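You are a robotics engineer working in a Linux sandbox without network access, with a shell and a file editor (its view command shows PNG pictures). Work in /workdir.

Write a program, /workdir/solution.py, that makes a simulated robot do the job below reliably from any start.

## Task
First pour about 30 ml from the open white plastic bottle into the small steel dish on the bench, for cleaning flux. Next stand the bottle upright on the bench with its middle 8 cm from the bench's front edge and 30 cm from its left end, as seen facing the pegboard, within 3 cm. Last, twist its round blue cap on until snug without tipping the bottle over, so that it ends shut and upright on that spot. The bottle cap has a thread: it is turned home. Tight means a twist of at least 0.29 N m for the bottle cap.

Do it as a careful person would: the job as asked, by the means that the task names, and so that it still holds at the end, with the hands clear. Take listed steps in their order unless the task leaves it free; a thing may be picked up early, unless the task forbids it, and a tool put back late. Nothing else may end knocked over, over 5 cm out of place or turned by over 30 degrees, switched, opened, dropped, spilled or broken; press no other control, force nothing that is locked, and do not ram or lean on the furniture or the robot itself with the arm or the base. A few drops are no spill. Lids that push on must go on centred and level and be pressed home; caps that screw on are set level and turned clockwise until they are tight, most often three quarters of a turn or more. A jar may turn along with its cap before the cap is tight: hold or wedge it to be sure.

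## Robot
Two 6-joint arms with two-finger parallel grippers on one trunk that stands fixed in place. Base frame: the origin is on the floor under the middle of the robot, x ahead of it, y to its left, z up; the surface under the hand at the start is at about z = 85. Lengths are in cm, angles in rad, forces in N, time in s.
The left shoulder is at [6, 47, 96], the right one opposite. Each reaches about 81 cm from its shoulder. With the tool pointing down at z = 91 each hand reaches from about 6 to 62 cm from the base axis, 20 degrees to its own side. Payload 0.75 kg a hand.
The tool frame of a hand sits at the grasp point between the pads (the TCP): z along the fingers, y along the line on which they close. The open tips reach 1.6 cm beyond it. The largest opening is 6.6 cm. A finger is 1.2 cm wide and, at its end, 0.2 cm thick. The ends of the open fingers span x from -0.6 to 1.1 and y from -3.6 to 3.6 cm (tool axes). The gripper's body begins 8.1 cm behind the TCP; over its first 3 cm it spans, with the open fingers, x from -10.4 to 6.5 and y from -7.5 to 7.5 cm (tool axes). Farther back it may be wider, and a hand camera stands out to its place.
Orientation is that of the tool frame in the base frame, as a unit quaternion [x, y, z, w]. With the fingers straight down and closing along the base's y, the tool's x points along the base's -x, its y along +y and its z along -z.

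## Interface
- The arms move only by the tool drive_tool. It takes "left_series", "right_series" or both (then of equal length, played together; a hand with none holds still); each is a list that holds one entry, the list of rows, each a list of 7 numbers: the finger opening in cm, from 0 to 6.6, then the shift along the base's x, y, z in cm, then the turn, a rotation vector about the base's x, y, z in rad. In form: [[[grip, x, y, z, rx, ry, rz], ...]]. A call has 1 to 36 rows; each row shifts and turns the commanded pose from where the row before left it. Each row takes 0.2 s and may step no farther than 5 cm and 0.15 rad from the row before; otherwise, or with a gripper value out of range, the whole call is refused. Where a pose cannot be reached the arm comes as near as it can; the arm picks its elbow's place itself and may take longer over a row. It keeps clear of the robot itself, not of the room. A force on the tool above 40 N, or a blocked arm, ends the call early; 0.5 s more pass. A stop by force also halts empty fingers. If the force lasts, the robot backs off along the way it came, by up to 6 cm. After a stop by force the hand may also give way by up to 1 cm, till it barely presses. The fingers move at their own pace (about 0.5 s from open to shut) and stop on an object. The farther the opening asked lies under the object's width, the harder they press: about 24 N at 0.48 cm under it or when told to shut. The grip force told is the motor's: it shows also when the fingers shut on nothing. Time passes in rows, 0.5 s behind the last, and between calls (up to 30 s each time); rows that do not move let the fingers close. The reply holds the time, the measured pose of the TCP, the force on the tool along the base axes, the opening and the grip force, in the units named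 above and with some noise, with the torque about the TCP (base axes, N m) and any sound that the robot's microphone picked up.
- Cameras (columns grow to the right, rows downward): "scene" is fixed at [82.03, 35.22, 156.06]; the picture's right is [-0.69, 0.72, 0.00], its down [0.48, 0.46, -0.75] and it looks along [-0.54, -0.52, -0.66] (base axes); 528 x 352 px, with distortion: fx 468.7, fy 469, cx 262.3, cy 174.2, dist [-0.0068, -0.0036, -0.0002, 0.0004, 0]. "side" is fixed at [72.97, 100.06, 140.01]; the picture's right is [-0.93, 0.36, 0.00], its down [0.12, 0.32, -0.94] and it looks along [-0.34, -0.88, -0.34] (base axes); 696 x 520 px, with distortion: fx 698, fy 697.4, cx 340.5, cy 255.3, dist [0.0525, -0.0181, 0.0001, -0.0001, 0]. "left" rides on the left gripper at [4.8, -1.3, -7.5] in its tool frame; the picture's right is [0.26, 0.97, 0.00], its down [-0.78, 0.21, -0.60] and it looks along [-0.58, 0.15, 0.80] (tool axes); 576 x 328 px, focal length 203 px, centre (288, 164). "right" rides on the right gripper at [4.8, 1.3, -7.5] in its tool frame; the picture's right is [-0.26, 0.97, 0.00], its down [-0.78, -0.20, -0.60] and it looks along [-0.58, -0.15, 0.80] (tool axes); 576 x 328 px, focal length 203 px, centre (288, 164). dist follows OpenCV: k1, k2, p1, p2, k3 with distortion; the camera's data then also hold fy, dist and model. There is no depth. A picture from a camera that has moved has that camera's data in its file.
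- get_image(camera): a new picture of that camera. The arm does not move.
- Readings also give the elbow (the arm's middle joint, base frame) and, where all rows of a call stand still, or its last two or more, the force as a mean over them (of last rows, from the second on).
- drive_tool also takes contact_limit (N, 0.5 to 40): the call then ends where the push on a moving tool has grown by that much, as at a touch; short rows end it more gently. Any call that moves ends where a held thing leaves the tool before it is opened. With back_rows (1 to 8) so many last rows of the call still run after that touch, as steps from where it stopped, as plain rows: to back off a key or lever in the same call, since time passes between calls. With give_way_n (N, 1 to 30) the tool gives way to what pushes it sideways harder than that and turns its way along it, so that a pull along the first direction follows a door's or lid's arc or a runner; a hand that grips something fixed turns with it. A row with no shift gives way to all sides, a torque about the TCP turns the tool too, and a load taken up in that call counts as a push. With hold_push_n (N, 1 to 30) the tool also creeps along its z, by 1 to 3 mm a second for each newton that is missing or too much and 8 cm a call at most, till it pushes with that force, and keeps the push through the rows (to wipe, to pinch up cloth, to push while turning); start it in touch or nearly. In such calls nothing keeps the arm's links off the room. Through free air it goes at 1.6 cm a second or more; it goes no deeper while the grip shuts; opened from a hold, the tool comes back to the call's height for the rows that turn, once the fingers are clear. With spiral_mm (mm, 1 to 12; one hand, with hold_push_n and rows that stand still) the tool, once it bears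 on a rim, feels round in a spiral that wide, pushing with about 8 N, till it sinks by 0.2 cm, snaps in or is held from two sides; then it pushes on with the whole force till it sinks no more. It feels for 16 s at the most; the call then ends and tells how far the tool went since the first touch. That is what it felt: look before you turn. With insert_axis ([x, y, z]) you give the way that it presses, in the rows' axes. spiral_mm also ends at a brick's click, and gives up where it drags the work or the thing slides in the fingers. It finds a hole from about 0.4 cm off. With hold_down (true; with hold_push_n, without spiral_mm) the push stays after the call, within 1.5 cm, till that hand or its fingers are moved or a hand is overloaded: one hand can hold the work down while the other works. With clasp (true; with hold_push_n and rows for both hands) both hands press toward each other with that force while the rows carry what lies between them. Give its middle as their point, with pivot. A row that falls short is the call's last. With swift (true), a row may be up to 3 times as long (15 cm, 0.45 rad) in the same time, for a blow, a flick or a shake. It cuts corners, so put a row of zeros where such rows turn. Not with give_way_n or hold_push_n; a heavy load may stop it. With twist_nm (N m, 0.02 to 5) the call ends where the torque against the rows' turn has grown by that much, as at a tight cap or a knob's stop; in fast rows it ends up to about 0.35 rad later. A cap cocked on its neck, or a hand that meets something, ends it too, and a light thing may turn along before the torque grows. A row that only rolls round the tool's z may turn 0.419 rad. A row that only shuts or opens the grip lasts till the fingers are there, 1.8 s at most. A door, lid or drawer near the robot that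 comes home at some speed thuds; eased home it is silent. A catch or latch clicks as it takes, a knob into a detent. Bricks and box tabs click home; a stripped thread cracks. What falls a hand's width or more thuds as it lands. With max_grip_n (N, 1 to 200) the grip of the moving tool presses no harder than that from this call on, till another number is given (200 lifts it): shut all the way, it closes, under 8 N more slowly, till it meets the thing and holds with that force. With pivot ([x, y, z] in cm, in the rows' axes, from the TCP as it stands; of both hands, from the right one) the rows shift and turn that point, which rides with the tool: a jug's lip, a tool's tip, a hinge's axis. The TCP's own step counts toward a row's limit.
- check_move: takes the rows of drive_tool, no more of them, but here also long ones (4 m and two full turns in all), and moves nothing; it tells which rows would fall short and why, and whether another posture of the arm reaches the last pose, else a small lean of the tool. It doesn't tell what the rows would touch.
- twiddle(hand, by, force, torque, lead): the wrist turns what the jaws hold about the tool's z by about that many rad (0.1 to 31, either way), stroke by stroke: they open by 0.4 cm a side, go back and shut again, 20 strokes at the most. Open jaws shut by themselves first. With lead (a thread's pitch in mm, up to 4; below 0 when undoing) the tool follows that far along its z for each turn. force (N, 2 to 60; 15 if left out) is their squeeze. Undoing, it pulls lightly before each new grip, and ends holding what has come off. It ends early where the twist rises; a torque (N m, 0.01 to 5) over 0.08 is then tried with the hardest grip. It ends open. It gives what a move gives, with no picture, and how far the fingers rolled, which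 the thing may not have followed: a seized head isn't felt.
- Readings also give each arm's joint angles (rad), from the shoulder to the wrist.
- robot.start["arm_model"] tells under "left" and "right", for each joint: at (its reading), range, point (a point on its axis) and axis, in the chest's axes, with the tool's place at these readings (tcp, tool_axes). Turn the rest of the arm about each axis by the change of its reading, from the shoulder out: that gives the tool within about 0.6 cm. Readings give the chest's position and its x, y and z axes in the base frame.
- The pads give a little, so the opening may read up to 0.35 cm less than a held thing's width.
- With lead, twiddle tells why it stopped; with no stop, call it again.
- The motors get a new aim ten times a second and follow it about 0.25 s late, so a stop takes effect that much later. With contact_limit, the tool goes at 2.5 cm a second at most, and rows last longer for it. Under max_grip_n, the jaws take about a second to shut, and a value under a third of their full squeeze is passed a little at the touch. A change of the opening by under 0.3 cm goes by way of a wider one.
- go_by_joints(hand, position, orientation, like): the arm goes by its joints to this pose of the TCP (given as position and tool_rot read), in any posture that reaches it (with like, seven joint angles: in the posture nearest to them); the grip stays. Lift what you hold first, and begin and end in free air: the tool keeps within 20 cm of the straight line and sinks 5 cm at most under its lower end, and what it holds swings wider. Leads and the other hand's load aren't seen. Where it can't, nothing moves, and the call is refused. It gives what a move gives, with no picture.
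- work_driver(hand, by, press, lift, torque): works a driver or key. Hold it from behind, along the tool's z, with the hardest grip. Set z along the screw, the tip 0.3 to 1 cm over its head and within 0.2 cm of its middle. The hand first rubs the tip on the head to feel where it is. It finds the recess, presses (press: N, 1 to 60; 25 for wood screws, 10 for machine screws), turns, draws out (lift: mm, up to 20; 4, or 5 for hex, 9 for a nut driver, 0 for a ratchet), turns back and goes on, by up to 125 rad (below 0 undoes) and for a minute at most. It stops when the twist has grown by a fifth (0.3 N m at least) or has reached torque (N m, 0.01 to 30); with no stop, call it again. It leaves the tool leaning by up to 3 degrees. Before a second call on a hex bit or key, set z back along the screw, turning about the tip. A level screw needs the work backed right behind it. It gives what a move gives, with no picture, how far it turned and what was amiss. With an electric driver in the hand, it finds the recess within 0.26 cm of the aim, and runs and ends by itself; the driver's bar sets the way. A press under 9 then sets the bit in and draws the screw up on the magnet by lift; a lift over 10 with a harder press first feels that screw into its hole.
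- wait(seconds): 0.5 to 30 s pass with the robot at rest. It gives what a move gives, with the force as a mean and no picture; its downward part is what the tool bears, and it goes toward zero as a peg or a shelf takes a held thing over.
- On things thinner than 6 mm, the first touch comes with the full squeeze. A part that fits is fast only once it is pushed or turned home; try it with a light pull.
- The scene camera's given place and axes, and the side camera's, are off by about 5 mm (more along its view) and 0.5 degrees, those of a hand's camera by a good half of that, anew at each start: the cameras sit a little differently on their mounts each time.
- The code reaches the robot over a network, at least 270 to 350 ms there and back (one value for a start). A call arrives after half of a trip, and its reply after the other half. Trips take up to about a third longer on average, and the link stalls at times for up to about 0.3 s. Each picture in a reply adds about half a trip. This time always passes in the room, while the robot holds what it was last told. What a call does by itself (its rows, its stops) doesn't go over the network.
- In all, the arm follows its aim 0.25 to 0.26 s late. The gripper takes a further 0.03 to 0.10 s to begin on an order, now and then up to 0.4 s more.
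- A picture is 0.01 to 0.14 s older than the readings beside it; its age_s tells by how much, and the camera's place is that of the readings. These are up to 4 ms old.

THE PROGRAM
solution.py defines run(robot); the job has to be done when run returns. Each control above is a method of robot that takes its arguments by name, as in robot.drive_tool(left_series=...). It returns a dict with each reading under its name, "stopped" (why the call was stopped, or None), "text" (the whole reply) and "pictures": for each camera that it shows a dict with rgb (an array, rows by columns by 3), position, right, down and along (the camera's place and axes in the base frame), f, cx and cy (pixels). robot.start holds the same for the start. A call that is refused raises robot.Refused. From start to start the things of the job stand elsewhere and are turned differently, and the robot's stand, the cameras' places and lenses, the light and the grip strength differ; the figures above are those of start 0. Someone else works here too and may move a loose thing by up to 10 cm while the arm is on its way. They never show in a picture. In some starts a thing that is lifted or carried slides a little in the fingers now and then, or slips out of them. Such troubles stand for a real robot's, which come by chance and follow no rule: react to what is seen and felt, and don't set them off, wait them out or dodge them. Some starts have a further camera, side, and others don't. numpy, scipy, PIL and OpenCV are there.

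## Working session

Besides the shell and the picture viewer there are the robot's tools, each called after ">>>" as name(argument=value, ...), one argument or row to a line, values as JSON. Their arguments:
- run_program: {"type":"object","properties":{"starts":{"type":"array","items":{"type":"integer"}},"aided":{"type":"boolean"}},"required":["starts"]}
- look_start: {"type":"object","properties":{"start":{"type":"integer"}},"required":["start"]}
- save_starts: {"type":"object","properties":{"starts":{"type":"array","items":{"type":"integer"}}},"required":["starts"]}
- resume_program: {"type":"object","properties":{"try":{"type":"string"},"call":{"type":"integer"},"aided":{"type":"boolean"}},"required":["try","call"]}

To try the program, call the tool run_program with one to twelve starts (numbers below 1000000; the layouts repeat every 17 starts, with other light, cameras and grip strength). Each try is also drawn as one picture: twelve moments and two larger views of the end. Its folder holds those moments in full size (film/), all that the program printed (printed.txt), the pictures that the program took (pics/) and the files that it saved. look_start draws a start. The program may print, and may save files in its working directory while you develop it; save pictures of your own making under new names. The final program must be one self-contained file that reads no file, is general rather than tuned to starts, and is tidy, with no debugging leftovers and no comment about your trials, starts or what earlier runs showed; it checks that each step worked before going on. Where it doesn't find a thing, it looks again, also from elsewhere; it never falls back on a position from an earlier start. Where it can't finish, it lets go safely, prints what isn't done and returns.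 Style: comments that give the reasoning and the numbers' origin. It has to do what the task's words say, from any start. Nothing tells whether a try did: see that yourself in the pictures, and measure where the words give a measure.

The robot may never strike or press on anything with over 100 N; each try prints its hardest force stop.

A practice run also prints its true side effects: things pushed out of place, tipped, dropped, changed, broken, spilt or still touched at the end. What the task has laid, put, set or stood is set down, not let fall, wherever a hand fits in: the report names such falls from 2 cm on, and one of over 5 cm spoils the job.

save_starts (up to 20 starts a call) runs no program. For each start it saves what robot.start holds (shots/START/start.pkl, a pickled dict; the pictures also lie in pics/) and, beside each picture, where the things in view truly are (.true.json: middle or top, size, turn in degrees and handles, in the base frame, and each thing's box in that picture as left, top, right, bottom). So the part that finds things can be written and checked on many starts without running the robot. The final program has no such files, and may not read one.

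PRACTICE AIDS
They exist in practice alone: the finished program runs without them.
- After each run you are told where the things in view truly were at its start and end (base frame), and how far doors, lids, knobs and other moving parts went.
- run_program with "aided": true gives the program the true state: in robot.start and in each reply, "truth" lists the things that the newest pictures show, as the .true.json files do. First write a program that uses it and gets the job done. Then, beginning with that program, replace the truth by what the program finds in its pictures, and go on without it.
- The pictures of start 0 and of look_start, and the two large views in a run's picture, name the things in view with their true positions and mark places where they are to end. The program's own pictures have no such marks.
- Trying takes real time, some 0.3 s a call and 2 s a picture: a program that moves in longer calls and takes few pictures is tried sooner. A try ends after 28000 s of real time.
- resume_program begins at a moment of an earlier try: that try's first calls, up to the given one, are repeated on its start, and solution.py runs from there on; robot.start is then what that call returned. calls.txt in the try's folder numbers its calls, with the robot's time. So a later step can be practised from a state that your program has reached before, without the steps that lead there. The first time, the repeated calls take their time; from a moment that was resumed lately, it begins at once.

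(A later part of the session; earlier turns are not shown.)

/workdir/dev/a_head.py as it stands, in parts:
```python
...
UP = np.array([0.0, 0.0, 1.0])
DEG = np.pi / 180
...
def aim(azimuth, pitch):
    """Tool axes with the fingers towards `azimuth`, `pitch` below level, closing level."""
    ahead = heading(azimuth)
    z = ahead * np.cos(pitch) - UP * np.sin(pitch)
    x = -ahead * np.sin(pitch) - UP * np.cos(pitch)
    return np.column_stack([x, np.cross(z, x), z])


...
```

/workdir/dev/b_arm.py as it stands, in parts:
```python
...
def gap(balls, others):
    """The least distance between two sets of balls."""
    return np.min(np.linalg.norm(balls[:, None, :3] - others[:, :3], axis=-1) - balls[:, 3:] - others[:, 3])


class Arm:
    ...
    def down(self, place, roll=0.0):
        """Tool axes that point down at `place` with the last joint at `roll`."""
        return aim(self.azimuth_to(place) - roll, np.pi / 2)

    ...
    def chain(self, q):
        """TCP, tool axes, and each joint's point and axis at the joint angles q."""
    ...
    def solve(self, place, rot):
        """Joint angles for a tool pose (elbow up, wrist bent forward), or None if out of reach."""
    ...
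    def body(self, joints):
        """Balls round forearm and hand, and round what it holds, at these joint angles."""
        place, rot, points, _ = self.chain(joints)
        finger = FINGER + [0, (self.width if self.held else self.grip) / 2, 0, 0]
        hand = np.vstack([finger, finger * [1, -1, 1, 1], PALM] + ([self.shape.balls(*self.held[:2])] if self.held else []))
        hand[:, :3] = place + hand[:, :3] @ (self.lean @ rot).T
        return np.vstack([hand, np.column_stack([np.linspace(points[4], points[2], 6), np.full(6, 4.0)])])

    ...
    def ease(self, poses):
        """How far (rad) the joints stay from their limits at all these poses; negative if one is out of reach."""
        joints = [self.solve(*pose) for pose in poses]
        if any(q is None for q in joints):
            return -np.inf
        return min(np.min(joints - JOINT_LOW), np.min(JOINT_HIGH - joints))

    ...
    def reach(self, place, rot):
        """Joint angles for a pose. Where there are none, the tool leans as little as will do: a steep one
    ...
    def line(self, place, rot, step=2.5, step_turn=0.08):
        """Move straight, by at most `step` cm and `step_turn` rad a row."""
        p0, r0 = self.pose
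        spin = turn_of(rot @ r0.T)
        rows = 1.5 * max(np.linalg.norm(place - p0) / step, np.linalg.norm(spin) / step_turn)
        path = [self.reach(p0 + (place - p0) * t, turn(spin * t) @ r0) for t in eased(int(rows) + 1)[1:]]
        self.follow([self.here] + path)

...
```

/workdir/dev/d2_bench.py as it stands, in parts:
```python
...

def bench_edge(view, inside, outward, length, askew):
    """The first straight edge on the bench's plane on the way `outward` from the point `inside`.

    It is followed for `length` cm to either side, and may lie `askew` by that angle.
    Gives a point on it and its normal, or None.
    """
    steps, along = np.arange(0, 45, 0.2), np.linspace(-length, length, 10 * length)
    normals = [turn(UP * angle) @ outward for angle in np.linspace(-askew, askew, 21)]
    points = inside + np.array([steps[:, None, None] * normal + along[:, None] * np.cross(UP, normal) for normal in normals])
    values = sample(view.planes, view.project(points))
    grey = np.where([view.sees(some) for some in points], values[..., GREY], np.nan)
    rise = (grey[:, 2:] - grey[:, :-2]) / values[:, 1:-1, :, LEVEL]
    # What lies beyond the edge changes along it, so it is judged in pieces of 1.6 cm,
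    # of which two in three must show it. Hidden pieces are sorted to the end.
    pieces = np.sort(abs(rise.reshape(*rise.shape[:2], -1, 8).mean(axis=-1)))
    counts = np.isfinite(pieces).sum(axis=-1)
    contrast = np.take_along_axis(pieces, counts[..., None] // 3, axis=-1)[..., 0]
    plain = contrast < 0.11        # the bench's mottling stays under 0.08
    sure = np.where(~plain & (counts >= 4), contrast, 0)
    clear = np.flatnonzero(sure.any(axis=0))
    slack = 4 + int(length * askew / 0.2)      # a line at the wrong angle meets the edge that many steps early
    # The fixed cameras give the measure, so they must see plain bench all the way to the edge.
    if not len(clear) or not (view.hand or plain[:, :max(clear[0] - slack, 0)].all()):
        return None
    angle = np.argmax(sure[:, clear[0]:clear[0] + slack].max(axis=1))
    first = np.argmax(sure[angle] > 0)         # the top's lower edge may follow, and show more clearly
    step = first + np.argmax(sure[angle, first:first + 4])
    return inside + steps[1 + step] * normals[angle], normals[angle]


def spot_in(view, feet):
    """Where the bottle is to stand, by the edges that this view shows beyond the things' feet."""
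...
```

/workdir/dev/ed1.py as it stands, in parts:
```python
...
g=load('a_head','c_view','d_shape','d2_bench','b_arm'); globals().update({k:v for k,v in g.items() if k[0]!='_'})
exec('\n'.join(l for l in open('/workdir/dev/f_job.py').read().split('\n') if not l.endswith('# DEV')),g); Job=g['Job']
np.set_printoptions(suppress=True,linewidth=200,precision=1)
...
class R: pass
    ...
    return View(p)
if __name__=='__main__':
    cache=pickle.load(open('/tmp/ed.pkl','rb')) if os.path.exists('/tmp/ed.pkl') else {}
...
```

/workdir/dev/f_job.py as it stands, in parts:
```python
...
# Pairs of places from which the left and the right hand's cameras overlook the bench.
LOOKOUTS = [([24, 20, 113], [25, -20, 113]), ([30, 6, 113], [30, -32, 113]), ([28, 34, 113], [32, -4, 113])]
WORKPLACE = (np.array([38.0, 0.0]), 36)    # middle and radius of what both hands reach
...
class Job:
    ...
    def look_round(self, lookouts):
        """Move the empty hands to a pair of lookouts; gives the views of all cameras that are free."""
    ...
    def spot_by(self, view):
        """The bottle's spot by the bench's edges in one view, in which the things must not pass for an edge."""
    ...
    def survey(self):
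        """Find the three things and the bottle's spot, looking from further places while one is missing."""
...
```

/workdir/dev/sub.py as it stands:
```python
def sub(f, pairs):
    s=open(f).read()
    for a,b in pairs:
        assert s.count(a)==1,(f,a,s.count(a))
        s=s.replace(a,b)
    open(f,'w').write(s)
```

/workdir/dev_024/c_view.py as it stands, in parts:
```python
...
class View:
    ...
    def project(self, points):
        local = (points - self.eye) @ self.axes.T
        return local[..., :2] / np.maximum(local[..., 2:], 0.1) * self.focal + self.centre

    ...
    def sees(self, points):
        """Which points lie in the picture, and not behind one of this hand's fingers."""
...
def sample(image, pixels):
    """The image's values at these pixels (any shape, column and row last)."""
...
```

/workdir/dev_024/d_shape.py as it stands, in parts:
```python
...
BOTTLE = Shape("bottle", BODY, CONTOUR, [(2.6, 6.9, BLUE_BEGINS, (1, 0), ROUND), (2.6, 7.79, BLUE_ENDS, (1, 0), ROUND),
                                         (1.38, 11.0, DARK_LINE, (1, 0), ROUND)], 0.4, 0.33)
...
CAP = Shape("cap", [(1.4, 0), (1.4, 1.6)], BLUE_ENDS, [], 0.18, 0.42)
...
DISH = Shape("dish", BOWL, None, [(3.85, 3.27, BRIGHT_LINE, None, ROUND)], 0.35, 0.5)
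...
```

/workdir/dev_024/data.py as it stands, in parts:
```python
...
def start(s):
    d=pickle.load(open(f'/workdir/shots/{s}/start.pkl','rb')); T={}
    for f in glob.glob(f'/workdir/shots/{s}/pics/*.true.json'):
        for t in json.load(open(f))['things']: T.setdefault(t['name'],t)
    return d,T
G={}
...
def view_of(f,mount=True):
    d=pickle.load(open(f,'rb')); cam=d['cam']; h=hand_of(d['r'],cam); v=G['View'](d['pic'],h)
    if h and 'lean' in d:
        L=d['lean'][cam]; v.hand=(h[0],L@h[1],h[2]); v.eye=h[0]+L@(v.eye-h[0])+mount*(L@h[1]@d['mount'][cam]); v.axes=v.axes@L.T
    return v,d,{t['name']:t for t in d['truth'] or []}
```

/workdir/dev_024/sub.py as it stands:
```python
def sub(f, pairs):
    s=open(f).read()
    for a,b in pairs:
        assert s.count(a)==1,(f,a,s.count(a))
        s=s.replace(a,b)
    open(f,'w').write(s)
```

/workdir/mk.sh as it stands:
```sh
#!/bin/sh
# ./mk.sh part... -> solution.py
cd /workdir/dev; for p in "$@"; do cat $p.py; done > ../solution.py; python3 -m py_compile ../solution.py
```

View /tmp/a.png

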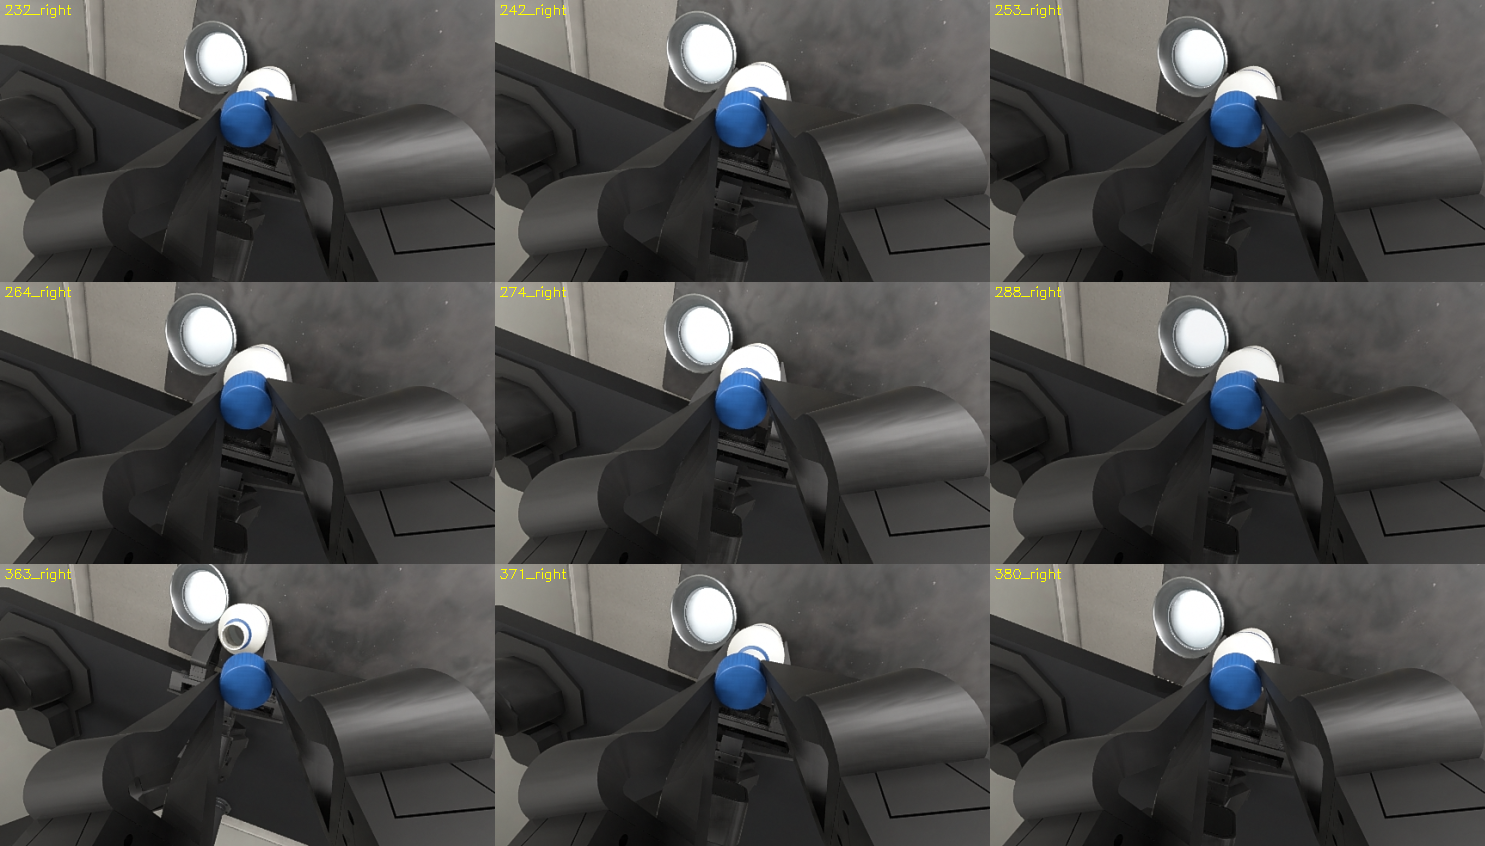

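```bash
cd /workdir && cat dev/x_seat.py | head -30; cat > /tmp/r.py <<'E'
import sys; sys.path.insert(0,'/workdir/dev')
from ed1 import *
print(sorted(set((tuple(start(s)[1]['bench left end']['top'][:2]),tuple(np.round(Job(type('R',(),dict(start=start(s)[0]))).right.shoulder,0))) for s in range(17))))
d,T=start(8); r=R(); r.start=d; job=Job(r); A=job.right
for sp in [(30,0),(35,-5),(35,0),(34.2,-1.3),(30.2,6.6)]:
    row=[]
    for z in (99,100.5,102,104):
        p=np.array([*sp,z]); q=A.reach(p,A.down(p,-2.6)); rot=A.chain(q)[1]
        row.append((z,round(np.degrees(np.arccos(-rot[2,2])),1),round(q[2],2)))
    print(sp,row)
E
python3 /tmp/r.py | sed 's/np.float64//g'
```

```text
def seat_cap(self):
    right = self.right
    rng = np.random.default_rng(int(abs(self.spot[0]) * 1000))
    mouth = self.left.carried.foot + UP * BOTTLE.height
    rot = right.down(mouth, WOUND_BACK)
    axis0 = unit(self.pick_axis * [1, 0, 1])

    def hold():
        right.held = Seen(right.held.foot + (right.held.axis - axis0) * 1.6, axis0, right.held.match)
        return right.check_hold(lean=0.1 * DEG)

    def over(height, off=0):
        return right.carrying(mouth + off + UP * height, UP, rot)

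    def see_mouth(within):
        view = hold()
        view.screens = list(CAP.balls(*right.carried[:2], margin=0.3))
        seen = NECK.find(view, mouth, within)
        seen = seen and NECK.fit(view, seen.foot + (seen.axis - UP) * 11.5, UP, lean=1.5 * DEG)
        self.note(' mouth', seen.foot + seen.axis * BOTTLE.height, seen.axis[:2] / DEG, seen.match, 'cap', right.carried.foot, self.tell(CAP), self.tell(BOTTLE))
        return seen.foot + seen.axis * BOTTLE.height

    self.tag = 'high'
    right.swing(*over(8), step_turn=0.14)
    right.rest()
    mouth = see_mouth(4)
    right.settle(*over(2.8), within=0.15)
    mouth = see_mouth(1.5)
[((41.0, 0.0), ((6.0), (-47.0), (96.0))), ((41.0, 5.0), ((6.0), (-47.0), (96.0))), ((41.0, 10.0), ((6.0), (-47.0), (96.0))), ((46.0, 0.0), ((6.0), (-47.0), (96.0))), ((46.0, 5.0), ((6.0), (-47.0), (96.0)))]
(30, 0) [(99, (0.0), (0.83)), (100.5, (0.0), (0.76)), (102, (0.0), (0.68)), (104, (0.0), (0.54))]
(35, -5) [(99, (0.0), (0.98)), (100.5, (0.0), (0.93)), (102, (0.0), (0.86)), (104, (0.0), (0.76))]
(35, 0) [(99, (0.0), (0.52)), (100.5, (1.0), (0.46)), (102, (2.7), (0.44)), (104, (5.7), (0.46))]
(34.2, -1.3) [(99, (0.0), (0.74)), (100.5, (0.0), (0.66)), (102, (0.0), (0.55)), (104, (1.5), (0.46))]
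(30.2, 6.6) [(99, (9.0), (0.44)), (100.5, (10.7), (0.45)), (102, (12.7), (0.46)), (104, (15.2), (0.45))]
```

```bash
cd /workdir && cat > dev/y_survey.py <<'E'


def run(robot):
    job = Job(robot)
    job.fixed = ['scene']
    job.survey()
    print('spot', job.spot, job.spots, 'sightings', [(n, np.round(s[:2], 1).tolist()) for n, _, s in job.sightings])
E
./mk.sh a_head c_view d_shape d2_bench b_arm f_job z_dev y_survey
```

```text
(no output)
```

>>> run_program(
  starts=[101,301,502,501],
  aided=true,
)

```text
start 101: the program ran to its end; ended at 44 s after 15 calls; force stops 0; side effects: none; picture: runs/043_start101/film.png
truly, at the start (base frame, cm): alcohol bottle middle [41.8, 9.1, 91.4], turned -78.0 degrees; steel dish middle [29.5, 22.1, 86.6], turned 128.0 degrees; bench left end top [41.0, 10.0, 85.0], turned -90.0 degrees; bottle cap middle [30.0, -10.0, 85.8], turned -90.0 degrees; flux brush middle [49.2, 16.4, 86.0], turned -86.0 degrees; spare memory chip middle [50.2, -6.5, 85.8], turned -95.0 degrees; windowed chip middle [50.3, -12.2, 85.9], turned -92.0 degrees; tester socket lever middle [53.5, -21.0, 90.1], turned to 0.0 degrees (shut 0.0, open 85.0); chip tray middle [52.2, -10.0, 85.4], turned -90.0 degrees; spare memory chip middle [54.2, -6.5, 85.8], turned -86.0 degrees; windowed chip middle [54.1, -12.2, 85.9], turned -87.0 degrees; cartridge middle [60.9, 9.8, 86.0], turned -93.0 degrees; test key middle [54.2, -27.0, 87.8], slid to -0.0 (shut 0.0, open 0.2); memory chip tester middle [56.8, -24.0, 87.2], turned -90.0 degrees; cartridge middle [60.9, 2.3, 86.0], turned -85.0 degrees; block battery middle [60.2, -16.4, 85.8], turned -6.0 degrees
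truly, at the end (base frame, cm): alcohol bottle middle [41.8, 9.1, 91.4], turned -78.0 degrees; steel dish middle [29.5, 22.1, 86.6], turned 128.0 degrees; bench left end top [41.0, 10.0, 85.0], turned -90.0 degrees; tester socket lever middle [53.5, -21.0, 90.1], turned to 0.0 degrees (shut 0.0, open 85.0); bottle cap middle [30.0, -10.0, 85.8], turned -90.0 degrees; test key middle [54.2, -27.0, 87.8], slid to -0.0 (shut 0.0, open 0.2); memory chip tester middle [56.8, -24.0, 87.2], turned -90.0 degrees; windowed chip middle [50.3, -12.2, 85.9], turned -92.0 degrees; flux brush middle [49.2, 16.4, 86.0], turned -86.0 degrees; block battery middle [62.0, -23.0, 88.8], turned -90.0 degrees; windowed chip middle [54.1, -12.2, 85.9], turned -87.0 degrees; chip tray middle [52.2, -10.0, 85.4], turned -90.0 degrees; video chip middle [57.2, -49.9, 86.1], turned -90.0 degrees; spare memory chip middle [50.2, -6.5, 85.8], turned -95.0 degrees; block battery middle [60.2, -16.4, 85.8], turned -6.0 degrees; spare memory chip middle [54.2, -6.5, 85.8], turned -86.0 degrees
truly, parts that move: tester socket lever turns from 0 (shut) to 85 (open) degrees: 0 at the start, 0 to 0 on the way, 0 at the end; test key slides from 0 (shut) to 2 (open) mm: -0 at the start, -0 to -0 on the way, -0 at the end
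spot [29.77324825  0.57410206 85.        ] {'scene': array([29.83475421, -0.11764007, 85.        ])} sightings [('left', [29.8, 0.6]), ('scene', [29.8, -0.1]), ('left', [31.0, -0.6])]

start 301: the program ran to its end; ended at 39 s after 15 calls; force stops 0; side effects: none; picture: runs/043_start301/film.png
truly, at the start (base frame, cm): alcohol bottle middle [42.9, -9.6, 91.4], turned -93.0 degrees; steel dish middle [31.8, 4.2, 86.6], turned 174.0 degrees; bench left end top [41.0, 5.0, 85.0], turned -90.0 degrees; bottle cap middle [30.0, -15.0, 85.8], turned -90.0 degrees; flux brush middle [49.2, -0.1, 86.0], turned -86.0 degrees; tester socket lever middle [53.5, -26.0, 90.1], turned to 0.0 degrees (shut 0.0, open 85.0); windowed chip middle [50.3, -17.2, 85.9], turned -92.0 degrees; spare memory chip middle [50.2, -11.5, 85.8], turned -95.0 degrees; chip tray middle [52.2, -15.0, 85.4], turned -90.0 degrees; windowed chip middle [54.1, -17.2, 85.9], turned -87.0 degrees; test key middle [54.2, -32.0, 87.8], slid to -0.0 (shut 0.0, open 0.2); spare memory chip middle [54.2, -11.5, 85.8], turned -86.0 degrees; memory chip tester middle [56.8, -29.0, 87.2], turned -90.0 degrees; cartridge middle [60.9, 4.8, 86.0], turned -93.0 degrees; cartridge middle [60.9, -2.7, 86.0], turned -85.0 degrees; block battery middle [60.2, -21.4, 85.8], turned -6.0 degrees
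truly, at the end (base frame, cm): alcohol bottle middle [42.9, -9.6, 91.4], turned -93.0 degrees; steel dish middle [31.8, 4.2, 86.6], turned 174.0 degrees; bench left end top [41.0, 5.0, 85.0], turned -90.0 degrees; bottle cap middle [30.0, -15.0, 85.8], turned -90.0 degrees; tester socket lever middle [53.5, -26.0, 90.1], turned to 0.0 degrees (shut 0.0, open 85.0); test key middle [54.2, -32.0, 87.8], slid to -0.0 (shut 0.0, open 0.2); windowed chip middle [50.3, -17.2, 85.9], turned -92.0 degrees; memory chip tester middle [56.8, -29.0, 87.2], turned -90.0 degrees; windowed chip middle [54.1, -17.2, 85.9], turned -87.0 degrees; chip tray middle [52.2, -15.0, 85.4], turned -90.0 degrees; spare memory chip middle [50.2, -11.5, 85.8], turned -95.0 degrees; block battery middle [62.0, -28.0, 88.8], turned -90.0 degrees; spare memory chip middle [54.2, -11.5, 85.8], turned -86.0 degrees; block battery middle [60.2, -21.4, 85.8], turned -6.0 degrees; video chip middle [57.2, -54.9, 86.1], turned -90.0 degrees
truly, parts that move: tester socket lever turns from 0 (shut) to 85 (open) degrees: 0 at the start, 0 to 0 on the way, 0 at the end; test key slides from 0 (shut) to 2 (open) mm: -0 at the start, -0 to -0 on the way, -0 at the end
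spot None {} sightings [('left', [29.5, -5.1])]

start 502: the program ran to its end; ended at 7 s after 7 calls; force stops 0; side effects: none; picture: runs/043_start502/film.png
truly, at the start (base frame, cm): alcohol bottle middle [48.5, 5.9, 91.4], turned 82.0 degrees; steel dish middle [32.5, 6.5, 86.6], turned 39.0 degrees; bench left end top [46.0, 0.0, 85.0], turned -90.0 degrees; bottle cap middle [35.0, -20.0, 85.8], turned -90.0 degrees; spare memory chip middle [55.2, -16.5, 85.8], turned -95.0 degrees; windowed chip middle [55.3, -22.2, 85.9], turned -92.0 degrees; chip tray middle [57.2, -20.0, 85.4], turned -90.0 degrees; flux brush middle [57.0, 0.0, 86.0], turned -86.0 degrees; spare memory chip middle [59.2, -16.5, 85.8], turned -86.0 degrees; windowed chip middle [59.1, -22.2, 85.9], turned -87.0 degrees; tester socket lever middle [58.5, -31.0, 90.1], turned to 0.0 degrees (shut 0.0, open 85.0)
truly, at the end (base frame, cm): alcohol bottle middle [48.5, 5.9, 91.4], turned 82.0 degrees; steel dish middle [32.5, 6.5, 86.6], turned 39.0 degrees; bench left end top [46.0, 0.0, 85.0], turned -90.0 degrees; bottle cap middle [35.0, -20.0, 85.8], turned -90.0 degrees; spare memory chip middle [55.2, -16.5, 85.8], turned -95.0 degrees; windowed chip middle [55.3, -22.2, 85.9], turned -92.0 degrees; tester socket lever middle [58.5, -31.0, 90.1], turned to 0.0 degrees (shut 0.0, open 85.0); chip tray middle [57.2, -20.0, 85.4], turned -90.0 degrees; windowed chip middle [59.1, -22.2, 85.9], turned -87.0 degrees; spare memory chip middle [59.2, -16.5, 85.8], turned -86.0 degrees
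truly, parts that move: tester socket lever turns from 0 (shut) to 85 (open) degrees: 0 at the start, 0 to 0 on the way, 0 at the end
spot [35.5151475  -9.28458409 85.        ] {'scene': array([35.5151475 , -9.28458409, 85.        ])} sightings [('scene', [35.5, -9.3]), ('left', [34.6, -9.3])]

start 501: the program ran to its end; ended at 8 s after 7 calls; force stops 0; side effects: none; picture: runs/043_start501/film.png
truly, at the start (base frame, cm): alcohol bottle middle [31.2, 5.2, 91.4], turned -95.0 degrees; steel dish middle [31.4, 14.9, 86.6], turned -29.0 degrees; bench left end top [41.0, 0.0, 85.0], turned -90.0 degrees; bottle cap middle [30.0, -20.0, 85.8], turned -90.0 degrees; spare memory chip middle [50.2, -16.5, 85.8], turned -95.0 degrees; windowed chip middle [50.3, -22.2, 85.9], turned -92.0 degrees; flux brush middle [49.2, 8.4, 86.0], turned -86.0 degrees; chip tray middle [52.2, -20.0, 85.4], turned -90.0 degrees; tester socket lever middle [53.5, -31.1, 90.1], turned to 0.0 degrees (shut 0.0, open 85.0); spare memory chip middle [54.2, -16.5, 85.8], turned -86.0 degrees; windowed chip middle [54.1, -22.2, 85.9], turned -87.0 degrees; test key middle [54.2, -37.0, 87.8], slid to -0.0 (shut 0.0, open 0.2); memory chip tester middle [56.7, -34.0, 87.2], turned -90.0 degrees; block battery middle [60.1, -26.4, 85.8], turned -6.0 degrees; cartridge middle [60.9, -7.7, 86.0], turned -85.0 degrees; block battery middle [62.0, -33.1, 88.8], turned -90.0 degrees
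truly, at the end (base frame, cm): alcohol bottle middle [31.2, 5.2, 91.4], turned -95.0 degrees; steel dish middle [31.4, 14.9, 86.6], turned -29.0 degrees; bench left end top [41.0, 0.0, 85.0], turned -90.0 degrees; bottle cap middle [30.0, -20.0, 85.8], turned -90.0 degrees; windowed chip middle [50.3, -22.2, 85.9], turned -92.0 degrees; spare memory chip middle [50.2, -16.5, 85.8], turned -95.0 degrees; tester socket lever middle [53.5, -31.1, 90.1], turned to 0.0 degrees (shut 0.0, open 85.0); chip tray middle [52.2, -20.0, 85.4], turned -90.0 degrees; flux brush middle [49.2, 8.4, 86.0], turned -86.0 degrees; windowed chip middle [54.1, -22.2, 85.9], turned -87.0 degrees; spare memory chip middle [54.2, -16.5, 85.8], turned -86.0 degrees; test key middle [54.2, -37.0, 87.8], slid to -0.0 (shut 0.0, open 0.2); memory chip tester middle [56.7, -34.0, 87.2], turned -90.0 degrees
truly, parts that move: tester socket lever turns from 0 (shut) to 85 (open) degrees: 0 at the start, 0 to 0 on the way, 0 at the end; test key slides from 0 (shut) to 2 (open) mm: -0 at the start, -0 to -0 on the way, -0 at the end
spot [ 29.30328411 -10.22080971  85.        ] {'scene': array([ 29.30328411, -10.22080971,  85.        ])} sightings [('scene', [29.3, -10.2]), ('left', [30.0, -9.7])]
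```

```bash
cd /workdir && ls runs/043_start301 && cat runs/043_start301/notes.txt | cut -c1-200 && cat > dev/ed5.py <<'E'
import sys; sys.path.insert(0,'/workdir/dev')
from ed1 import *
def rect(v,feet,label):
    X,Y=np.meshgrid(np.arange(12,72,0.2),np.arange(50,-40,-0.2)); pts=np.dstack([X,Y,X*0+85])
    grey=np.clip(sample(v.planes,v.project(pts))[...,0]/255,0,1)**0.6*255; im=np.dstack([grey]*3); im[~v.sees(pts)]*=[.7,.7,1.3]; im=np.clip(im,0,255).astype(np.uint8)
    px=lambda p:(int((p[0]-12)*5),int((50-p[1])*5))
    real=G['bench_edge']
    def spy(view,inside,outward,length,askew):
        r=real(view,inside,outward,length,askew); cv2.circle(im,px(inside),3,(0,255,0),-1)
        if r: cv2.line(im,*[px(r[0]+np.cross(UP,r[1])*k) for k in(-length,length)],(0,255,255),1)
        return r
    G['bench_edge']=spy; sp=spot_in(v,feet); G['bench_edge']=real
    cv2.putText(im,label,(4,14),0,.5,(0,255,255),1); print(label,sp); return im
if __name__=='__main__':
    ims=[]
    for run in sys.argv[1:]:
      for f in sorted(glob.glob(f'runs/{run}/p0*survey.pkl')):
        v,d,_=view_of(f); s=int(run.split('start')[1]); st,T=start(s%17)
        if d['cam']=='right': continue
        r=R(); r.start=st; job=Job(r); job.last=d['r']
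        job.places={sh:np.r_[T[n]['centre'][:2],85] for sh,n in((BOTTLE,'alcohol bottle'),(DISH,'steel dish'),(CAP,'bottle cap'))}
        real=G['spot_in']; G['spot_in']=lambda view,feet: ims.append(rect(view,feet,f.split('/')[-1][:10])); job.spot_by(v); G['spot_in']=real
    while len(ims)%3: ims.append(ims[0]*0)
    cv2.imwrite('/tmp/a.png',np.vstack([np.hstack(ims[k:k+3]) for k in range(0,len(ims),3)]))
E
python3 dev/ed5.py 043_start301
```

```text
calls.txt
film
film.png
notes.txt
p000_left_survey.pkl
p001_right_survey.pkl
p002_scene_survey.pkl
p003_right_survey.pkl
p004_scene_survey.pkl
p005_left_survey.pkl
p006_scene_survey.pkl
pics
printed.txt
solution.py
7 c7 p2  candidates bottle [44.05, -9.12, 0.68] [59.44, -17.68, 0.43] [65.73, -22.55, 0.36] <b [42.9, -9.6, 91.4] t0 y-93>
7 c7 p2  candidates dish [32.94, 4.9, 0.77] [28.53, 27.78, 0.53] [66.75, -18.94, 0.47] <d [31.8, 4.2, 86.6] t0 y174>
7 c7 p2  candidates cap [31.29, -14.8, 0.89] [60.84, -21.0, 0.88] [63.65, 5.21, 0.44] <c [30.0, -15.0, 85.8] t0 y-90>
7 c7 p2  edges ['left', [29.55, -5.12, 85.0]] 0
31 c11 p4  edges ['left', [29.55, -5.12, 85.0]] 0
38 c15 p6  edges ['left', [29.55, -5.12, 85.0]] 0
p000_left_ [29.6 -5.1 85. ]
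p002_scene None
p004_scene None
p005_left_ None
p006_scene None
```

View /tmp/a.png

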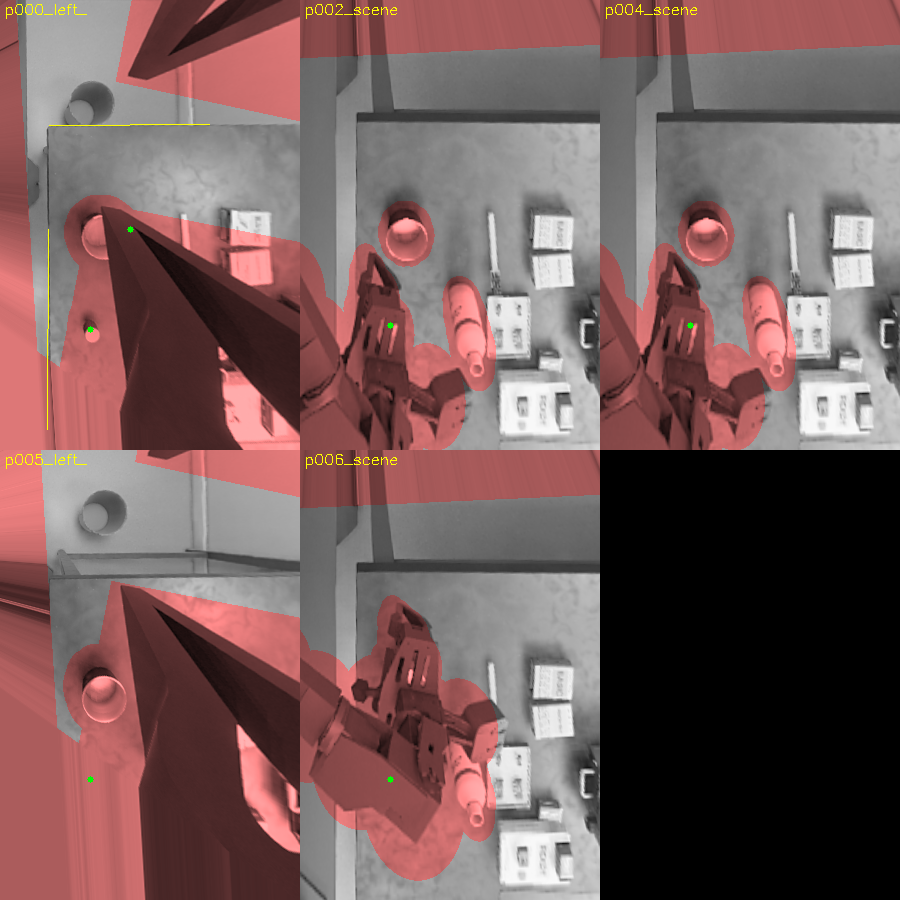

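```bash
cd /workdir && cat > /tmp/r.py <<'E'
import sys; sys.path.insert(0,'/workdir/dev')
from ed1 import *
d,T=start(8); r=R(); r.start=d; job=Job(r); L,A=job.left,job.right
for z in (113,111,109):
  print('z',z,'  y:',*['%5d'%y for y in range(0,44,4)])
  for x in (20,24,28,32,36):
    print('  x %d    '%x,*['%5.2f'%max(L.ease([(np.array([x,y,z],float),aim(-0.2,92*DEG))]),-1) for y in range(0,44,4)])
def q(arm,p): return arm.solve(np.array(p,float),aim(-0.2*np.sign(arm.shoulder[1]),92*DEG))
for a,b in [([30,6,113],[25,-20,113]),([24,10,113],[25,-20,113]),([24,10,113],[30,-32,113]),([24,20,113],[24,-10,113]),([28,34,113],[24,-10,113])]:
    qa,qb=q(L,a),q(A,b); print(a,b,None if qa is None or qb is None else gap(L.body(qa),A.body(qb)))
E
python3 /tmp/r.py
```

```text
z 113   y:     0     4     8    12    16    20    24    28    32    36    40
  x 20     -1.00  0.10  0.21  0.27  0.30  0.31  0.31  0.29  0.27  0.24  0.21
  x 24     -1.00  0.03  0.17  0.24  0.28  0.30  0.31  0.30  0.29  0.27  0.25
  x 28     -1.00 -1.00  0.11  0.20  0.26  0.29  0.30  0.30  0.30  0.29  0.28
  x 32     -1.00 -1.00 -1.00  0.15  0.22  0.26  0.28  0.30  0.30  0.30  0.30
  x 36     -1.00 -1.00 -1.00  0.04  0.16  0.21  0.25  0.27  0.29  0.29  0.30
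z 111   y:     0     4     8    12    16    20    24    28    32    36    40
  x 20     -1.00  0.20  0.29  0.34  0.37  0.38  0.38  0.36  0.33  0.30  0.27
  x 24     -1.00  0.15  0.26  0.32  0.35  0.37  0.38  0.37  0.35  0.34  0.32
  x 28     -1.00  0.04  0.21  0.28  0.33  0.36  0.37  0.37  0.37  0.36  0.35
  x 32     -1.00 -1.00  0.13  0.24  0.30  0.33  0.35  0.37  0.37  0.37  0.37
  x 36     -1.00 -1.00 -1.00  0.16  0.24  0.29  0.33  0.35  0.36  0.36  0.37
z 109   y:     0     4     8    12    16    20    24    28    32    36    40
  x 20      0.15  0.29  0.37  0.41  0.44  0.45  0.44  0.43  0.40  0.37  0.34
  x 24     -1.00  0.25  0.34  0.39  0.42  0.44  0.44  0.44  0.42  0.40  0.38
  x 28     -1.00  0.18  0.29  0.36  0.40  0.43  0.44  0.44  0.43  0.42  0.41
  x 32     -1.00 -1.00  0.23  0.32  0.37  0.40  0.42  0.43  0.44  0.43  0.43
  x 36     -1.00 -1.00  0.11  0.25  0.32  0.37  0.40  0.41  0.43  0.43  0.43
[30, 6, 113] [25, -20, 113] None
[24, 10, 113] [25, -20, 113] 14.889532748559812
[24, 10, 113] [30, -32, 113] 27.4266959602681
[24, 20, 113] [24, -10, 113] 14.862610008506856
[28, 34, 113] [24, -10, 113] 29.094602995099315
```

```bash
cd /workdir && python3 - <<'E'
import sys
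sys.path.insert(0,'dev')
from sub import sub
sub('dev/f_job.py',[("([30, 6, 113], [30, -32, 113]), ([28, 34, 113], [32, -4, 113])]","([26, 8, 112], [32, -32, 113]), ([22, 32, 113], [26, -8, 112])]")])
E
cat > dev/y_survey.py <<'E'


def run(robot):
    job = Job(robot)
    job.fixed = ['scene']
    t = job.truth['bench left end']['top']; goal = np.array([t[0] - 11, t[1] - 10])
    job.survey()
    print('spot', job.spot is not None and np.round(job.spot[:2] - goal, 1), list(job.spots), 'after %.0f s' % job.last['time_s'])
    for lookouts in LOOKOUTS[1:] + LOOKOUTS[:1]:
        views = job.look_round(lookouts)
        print('  ', {n: None if (s := job.spot_by(v)) is None else np.round(s[:2] - goal, 1).tolist() for n, v in views.items()})
E
./mk.sh a_head c_view d_shape d2_bench b_arm f_job z_dev y_survey
```

```text
(no output)
```

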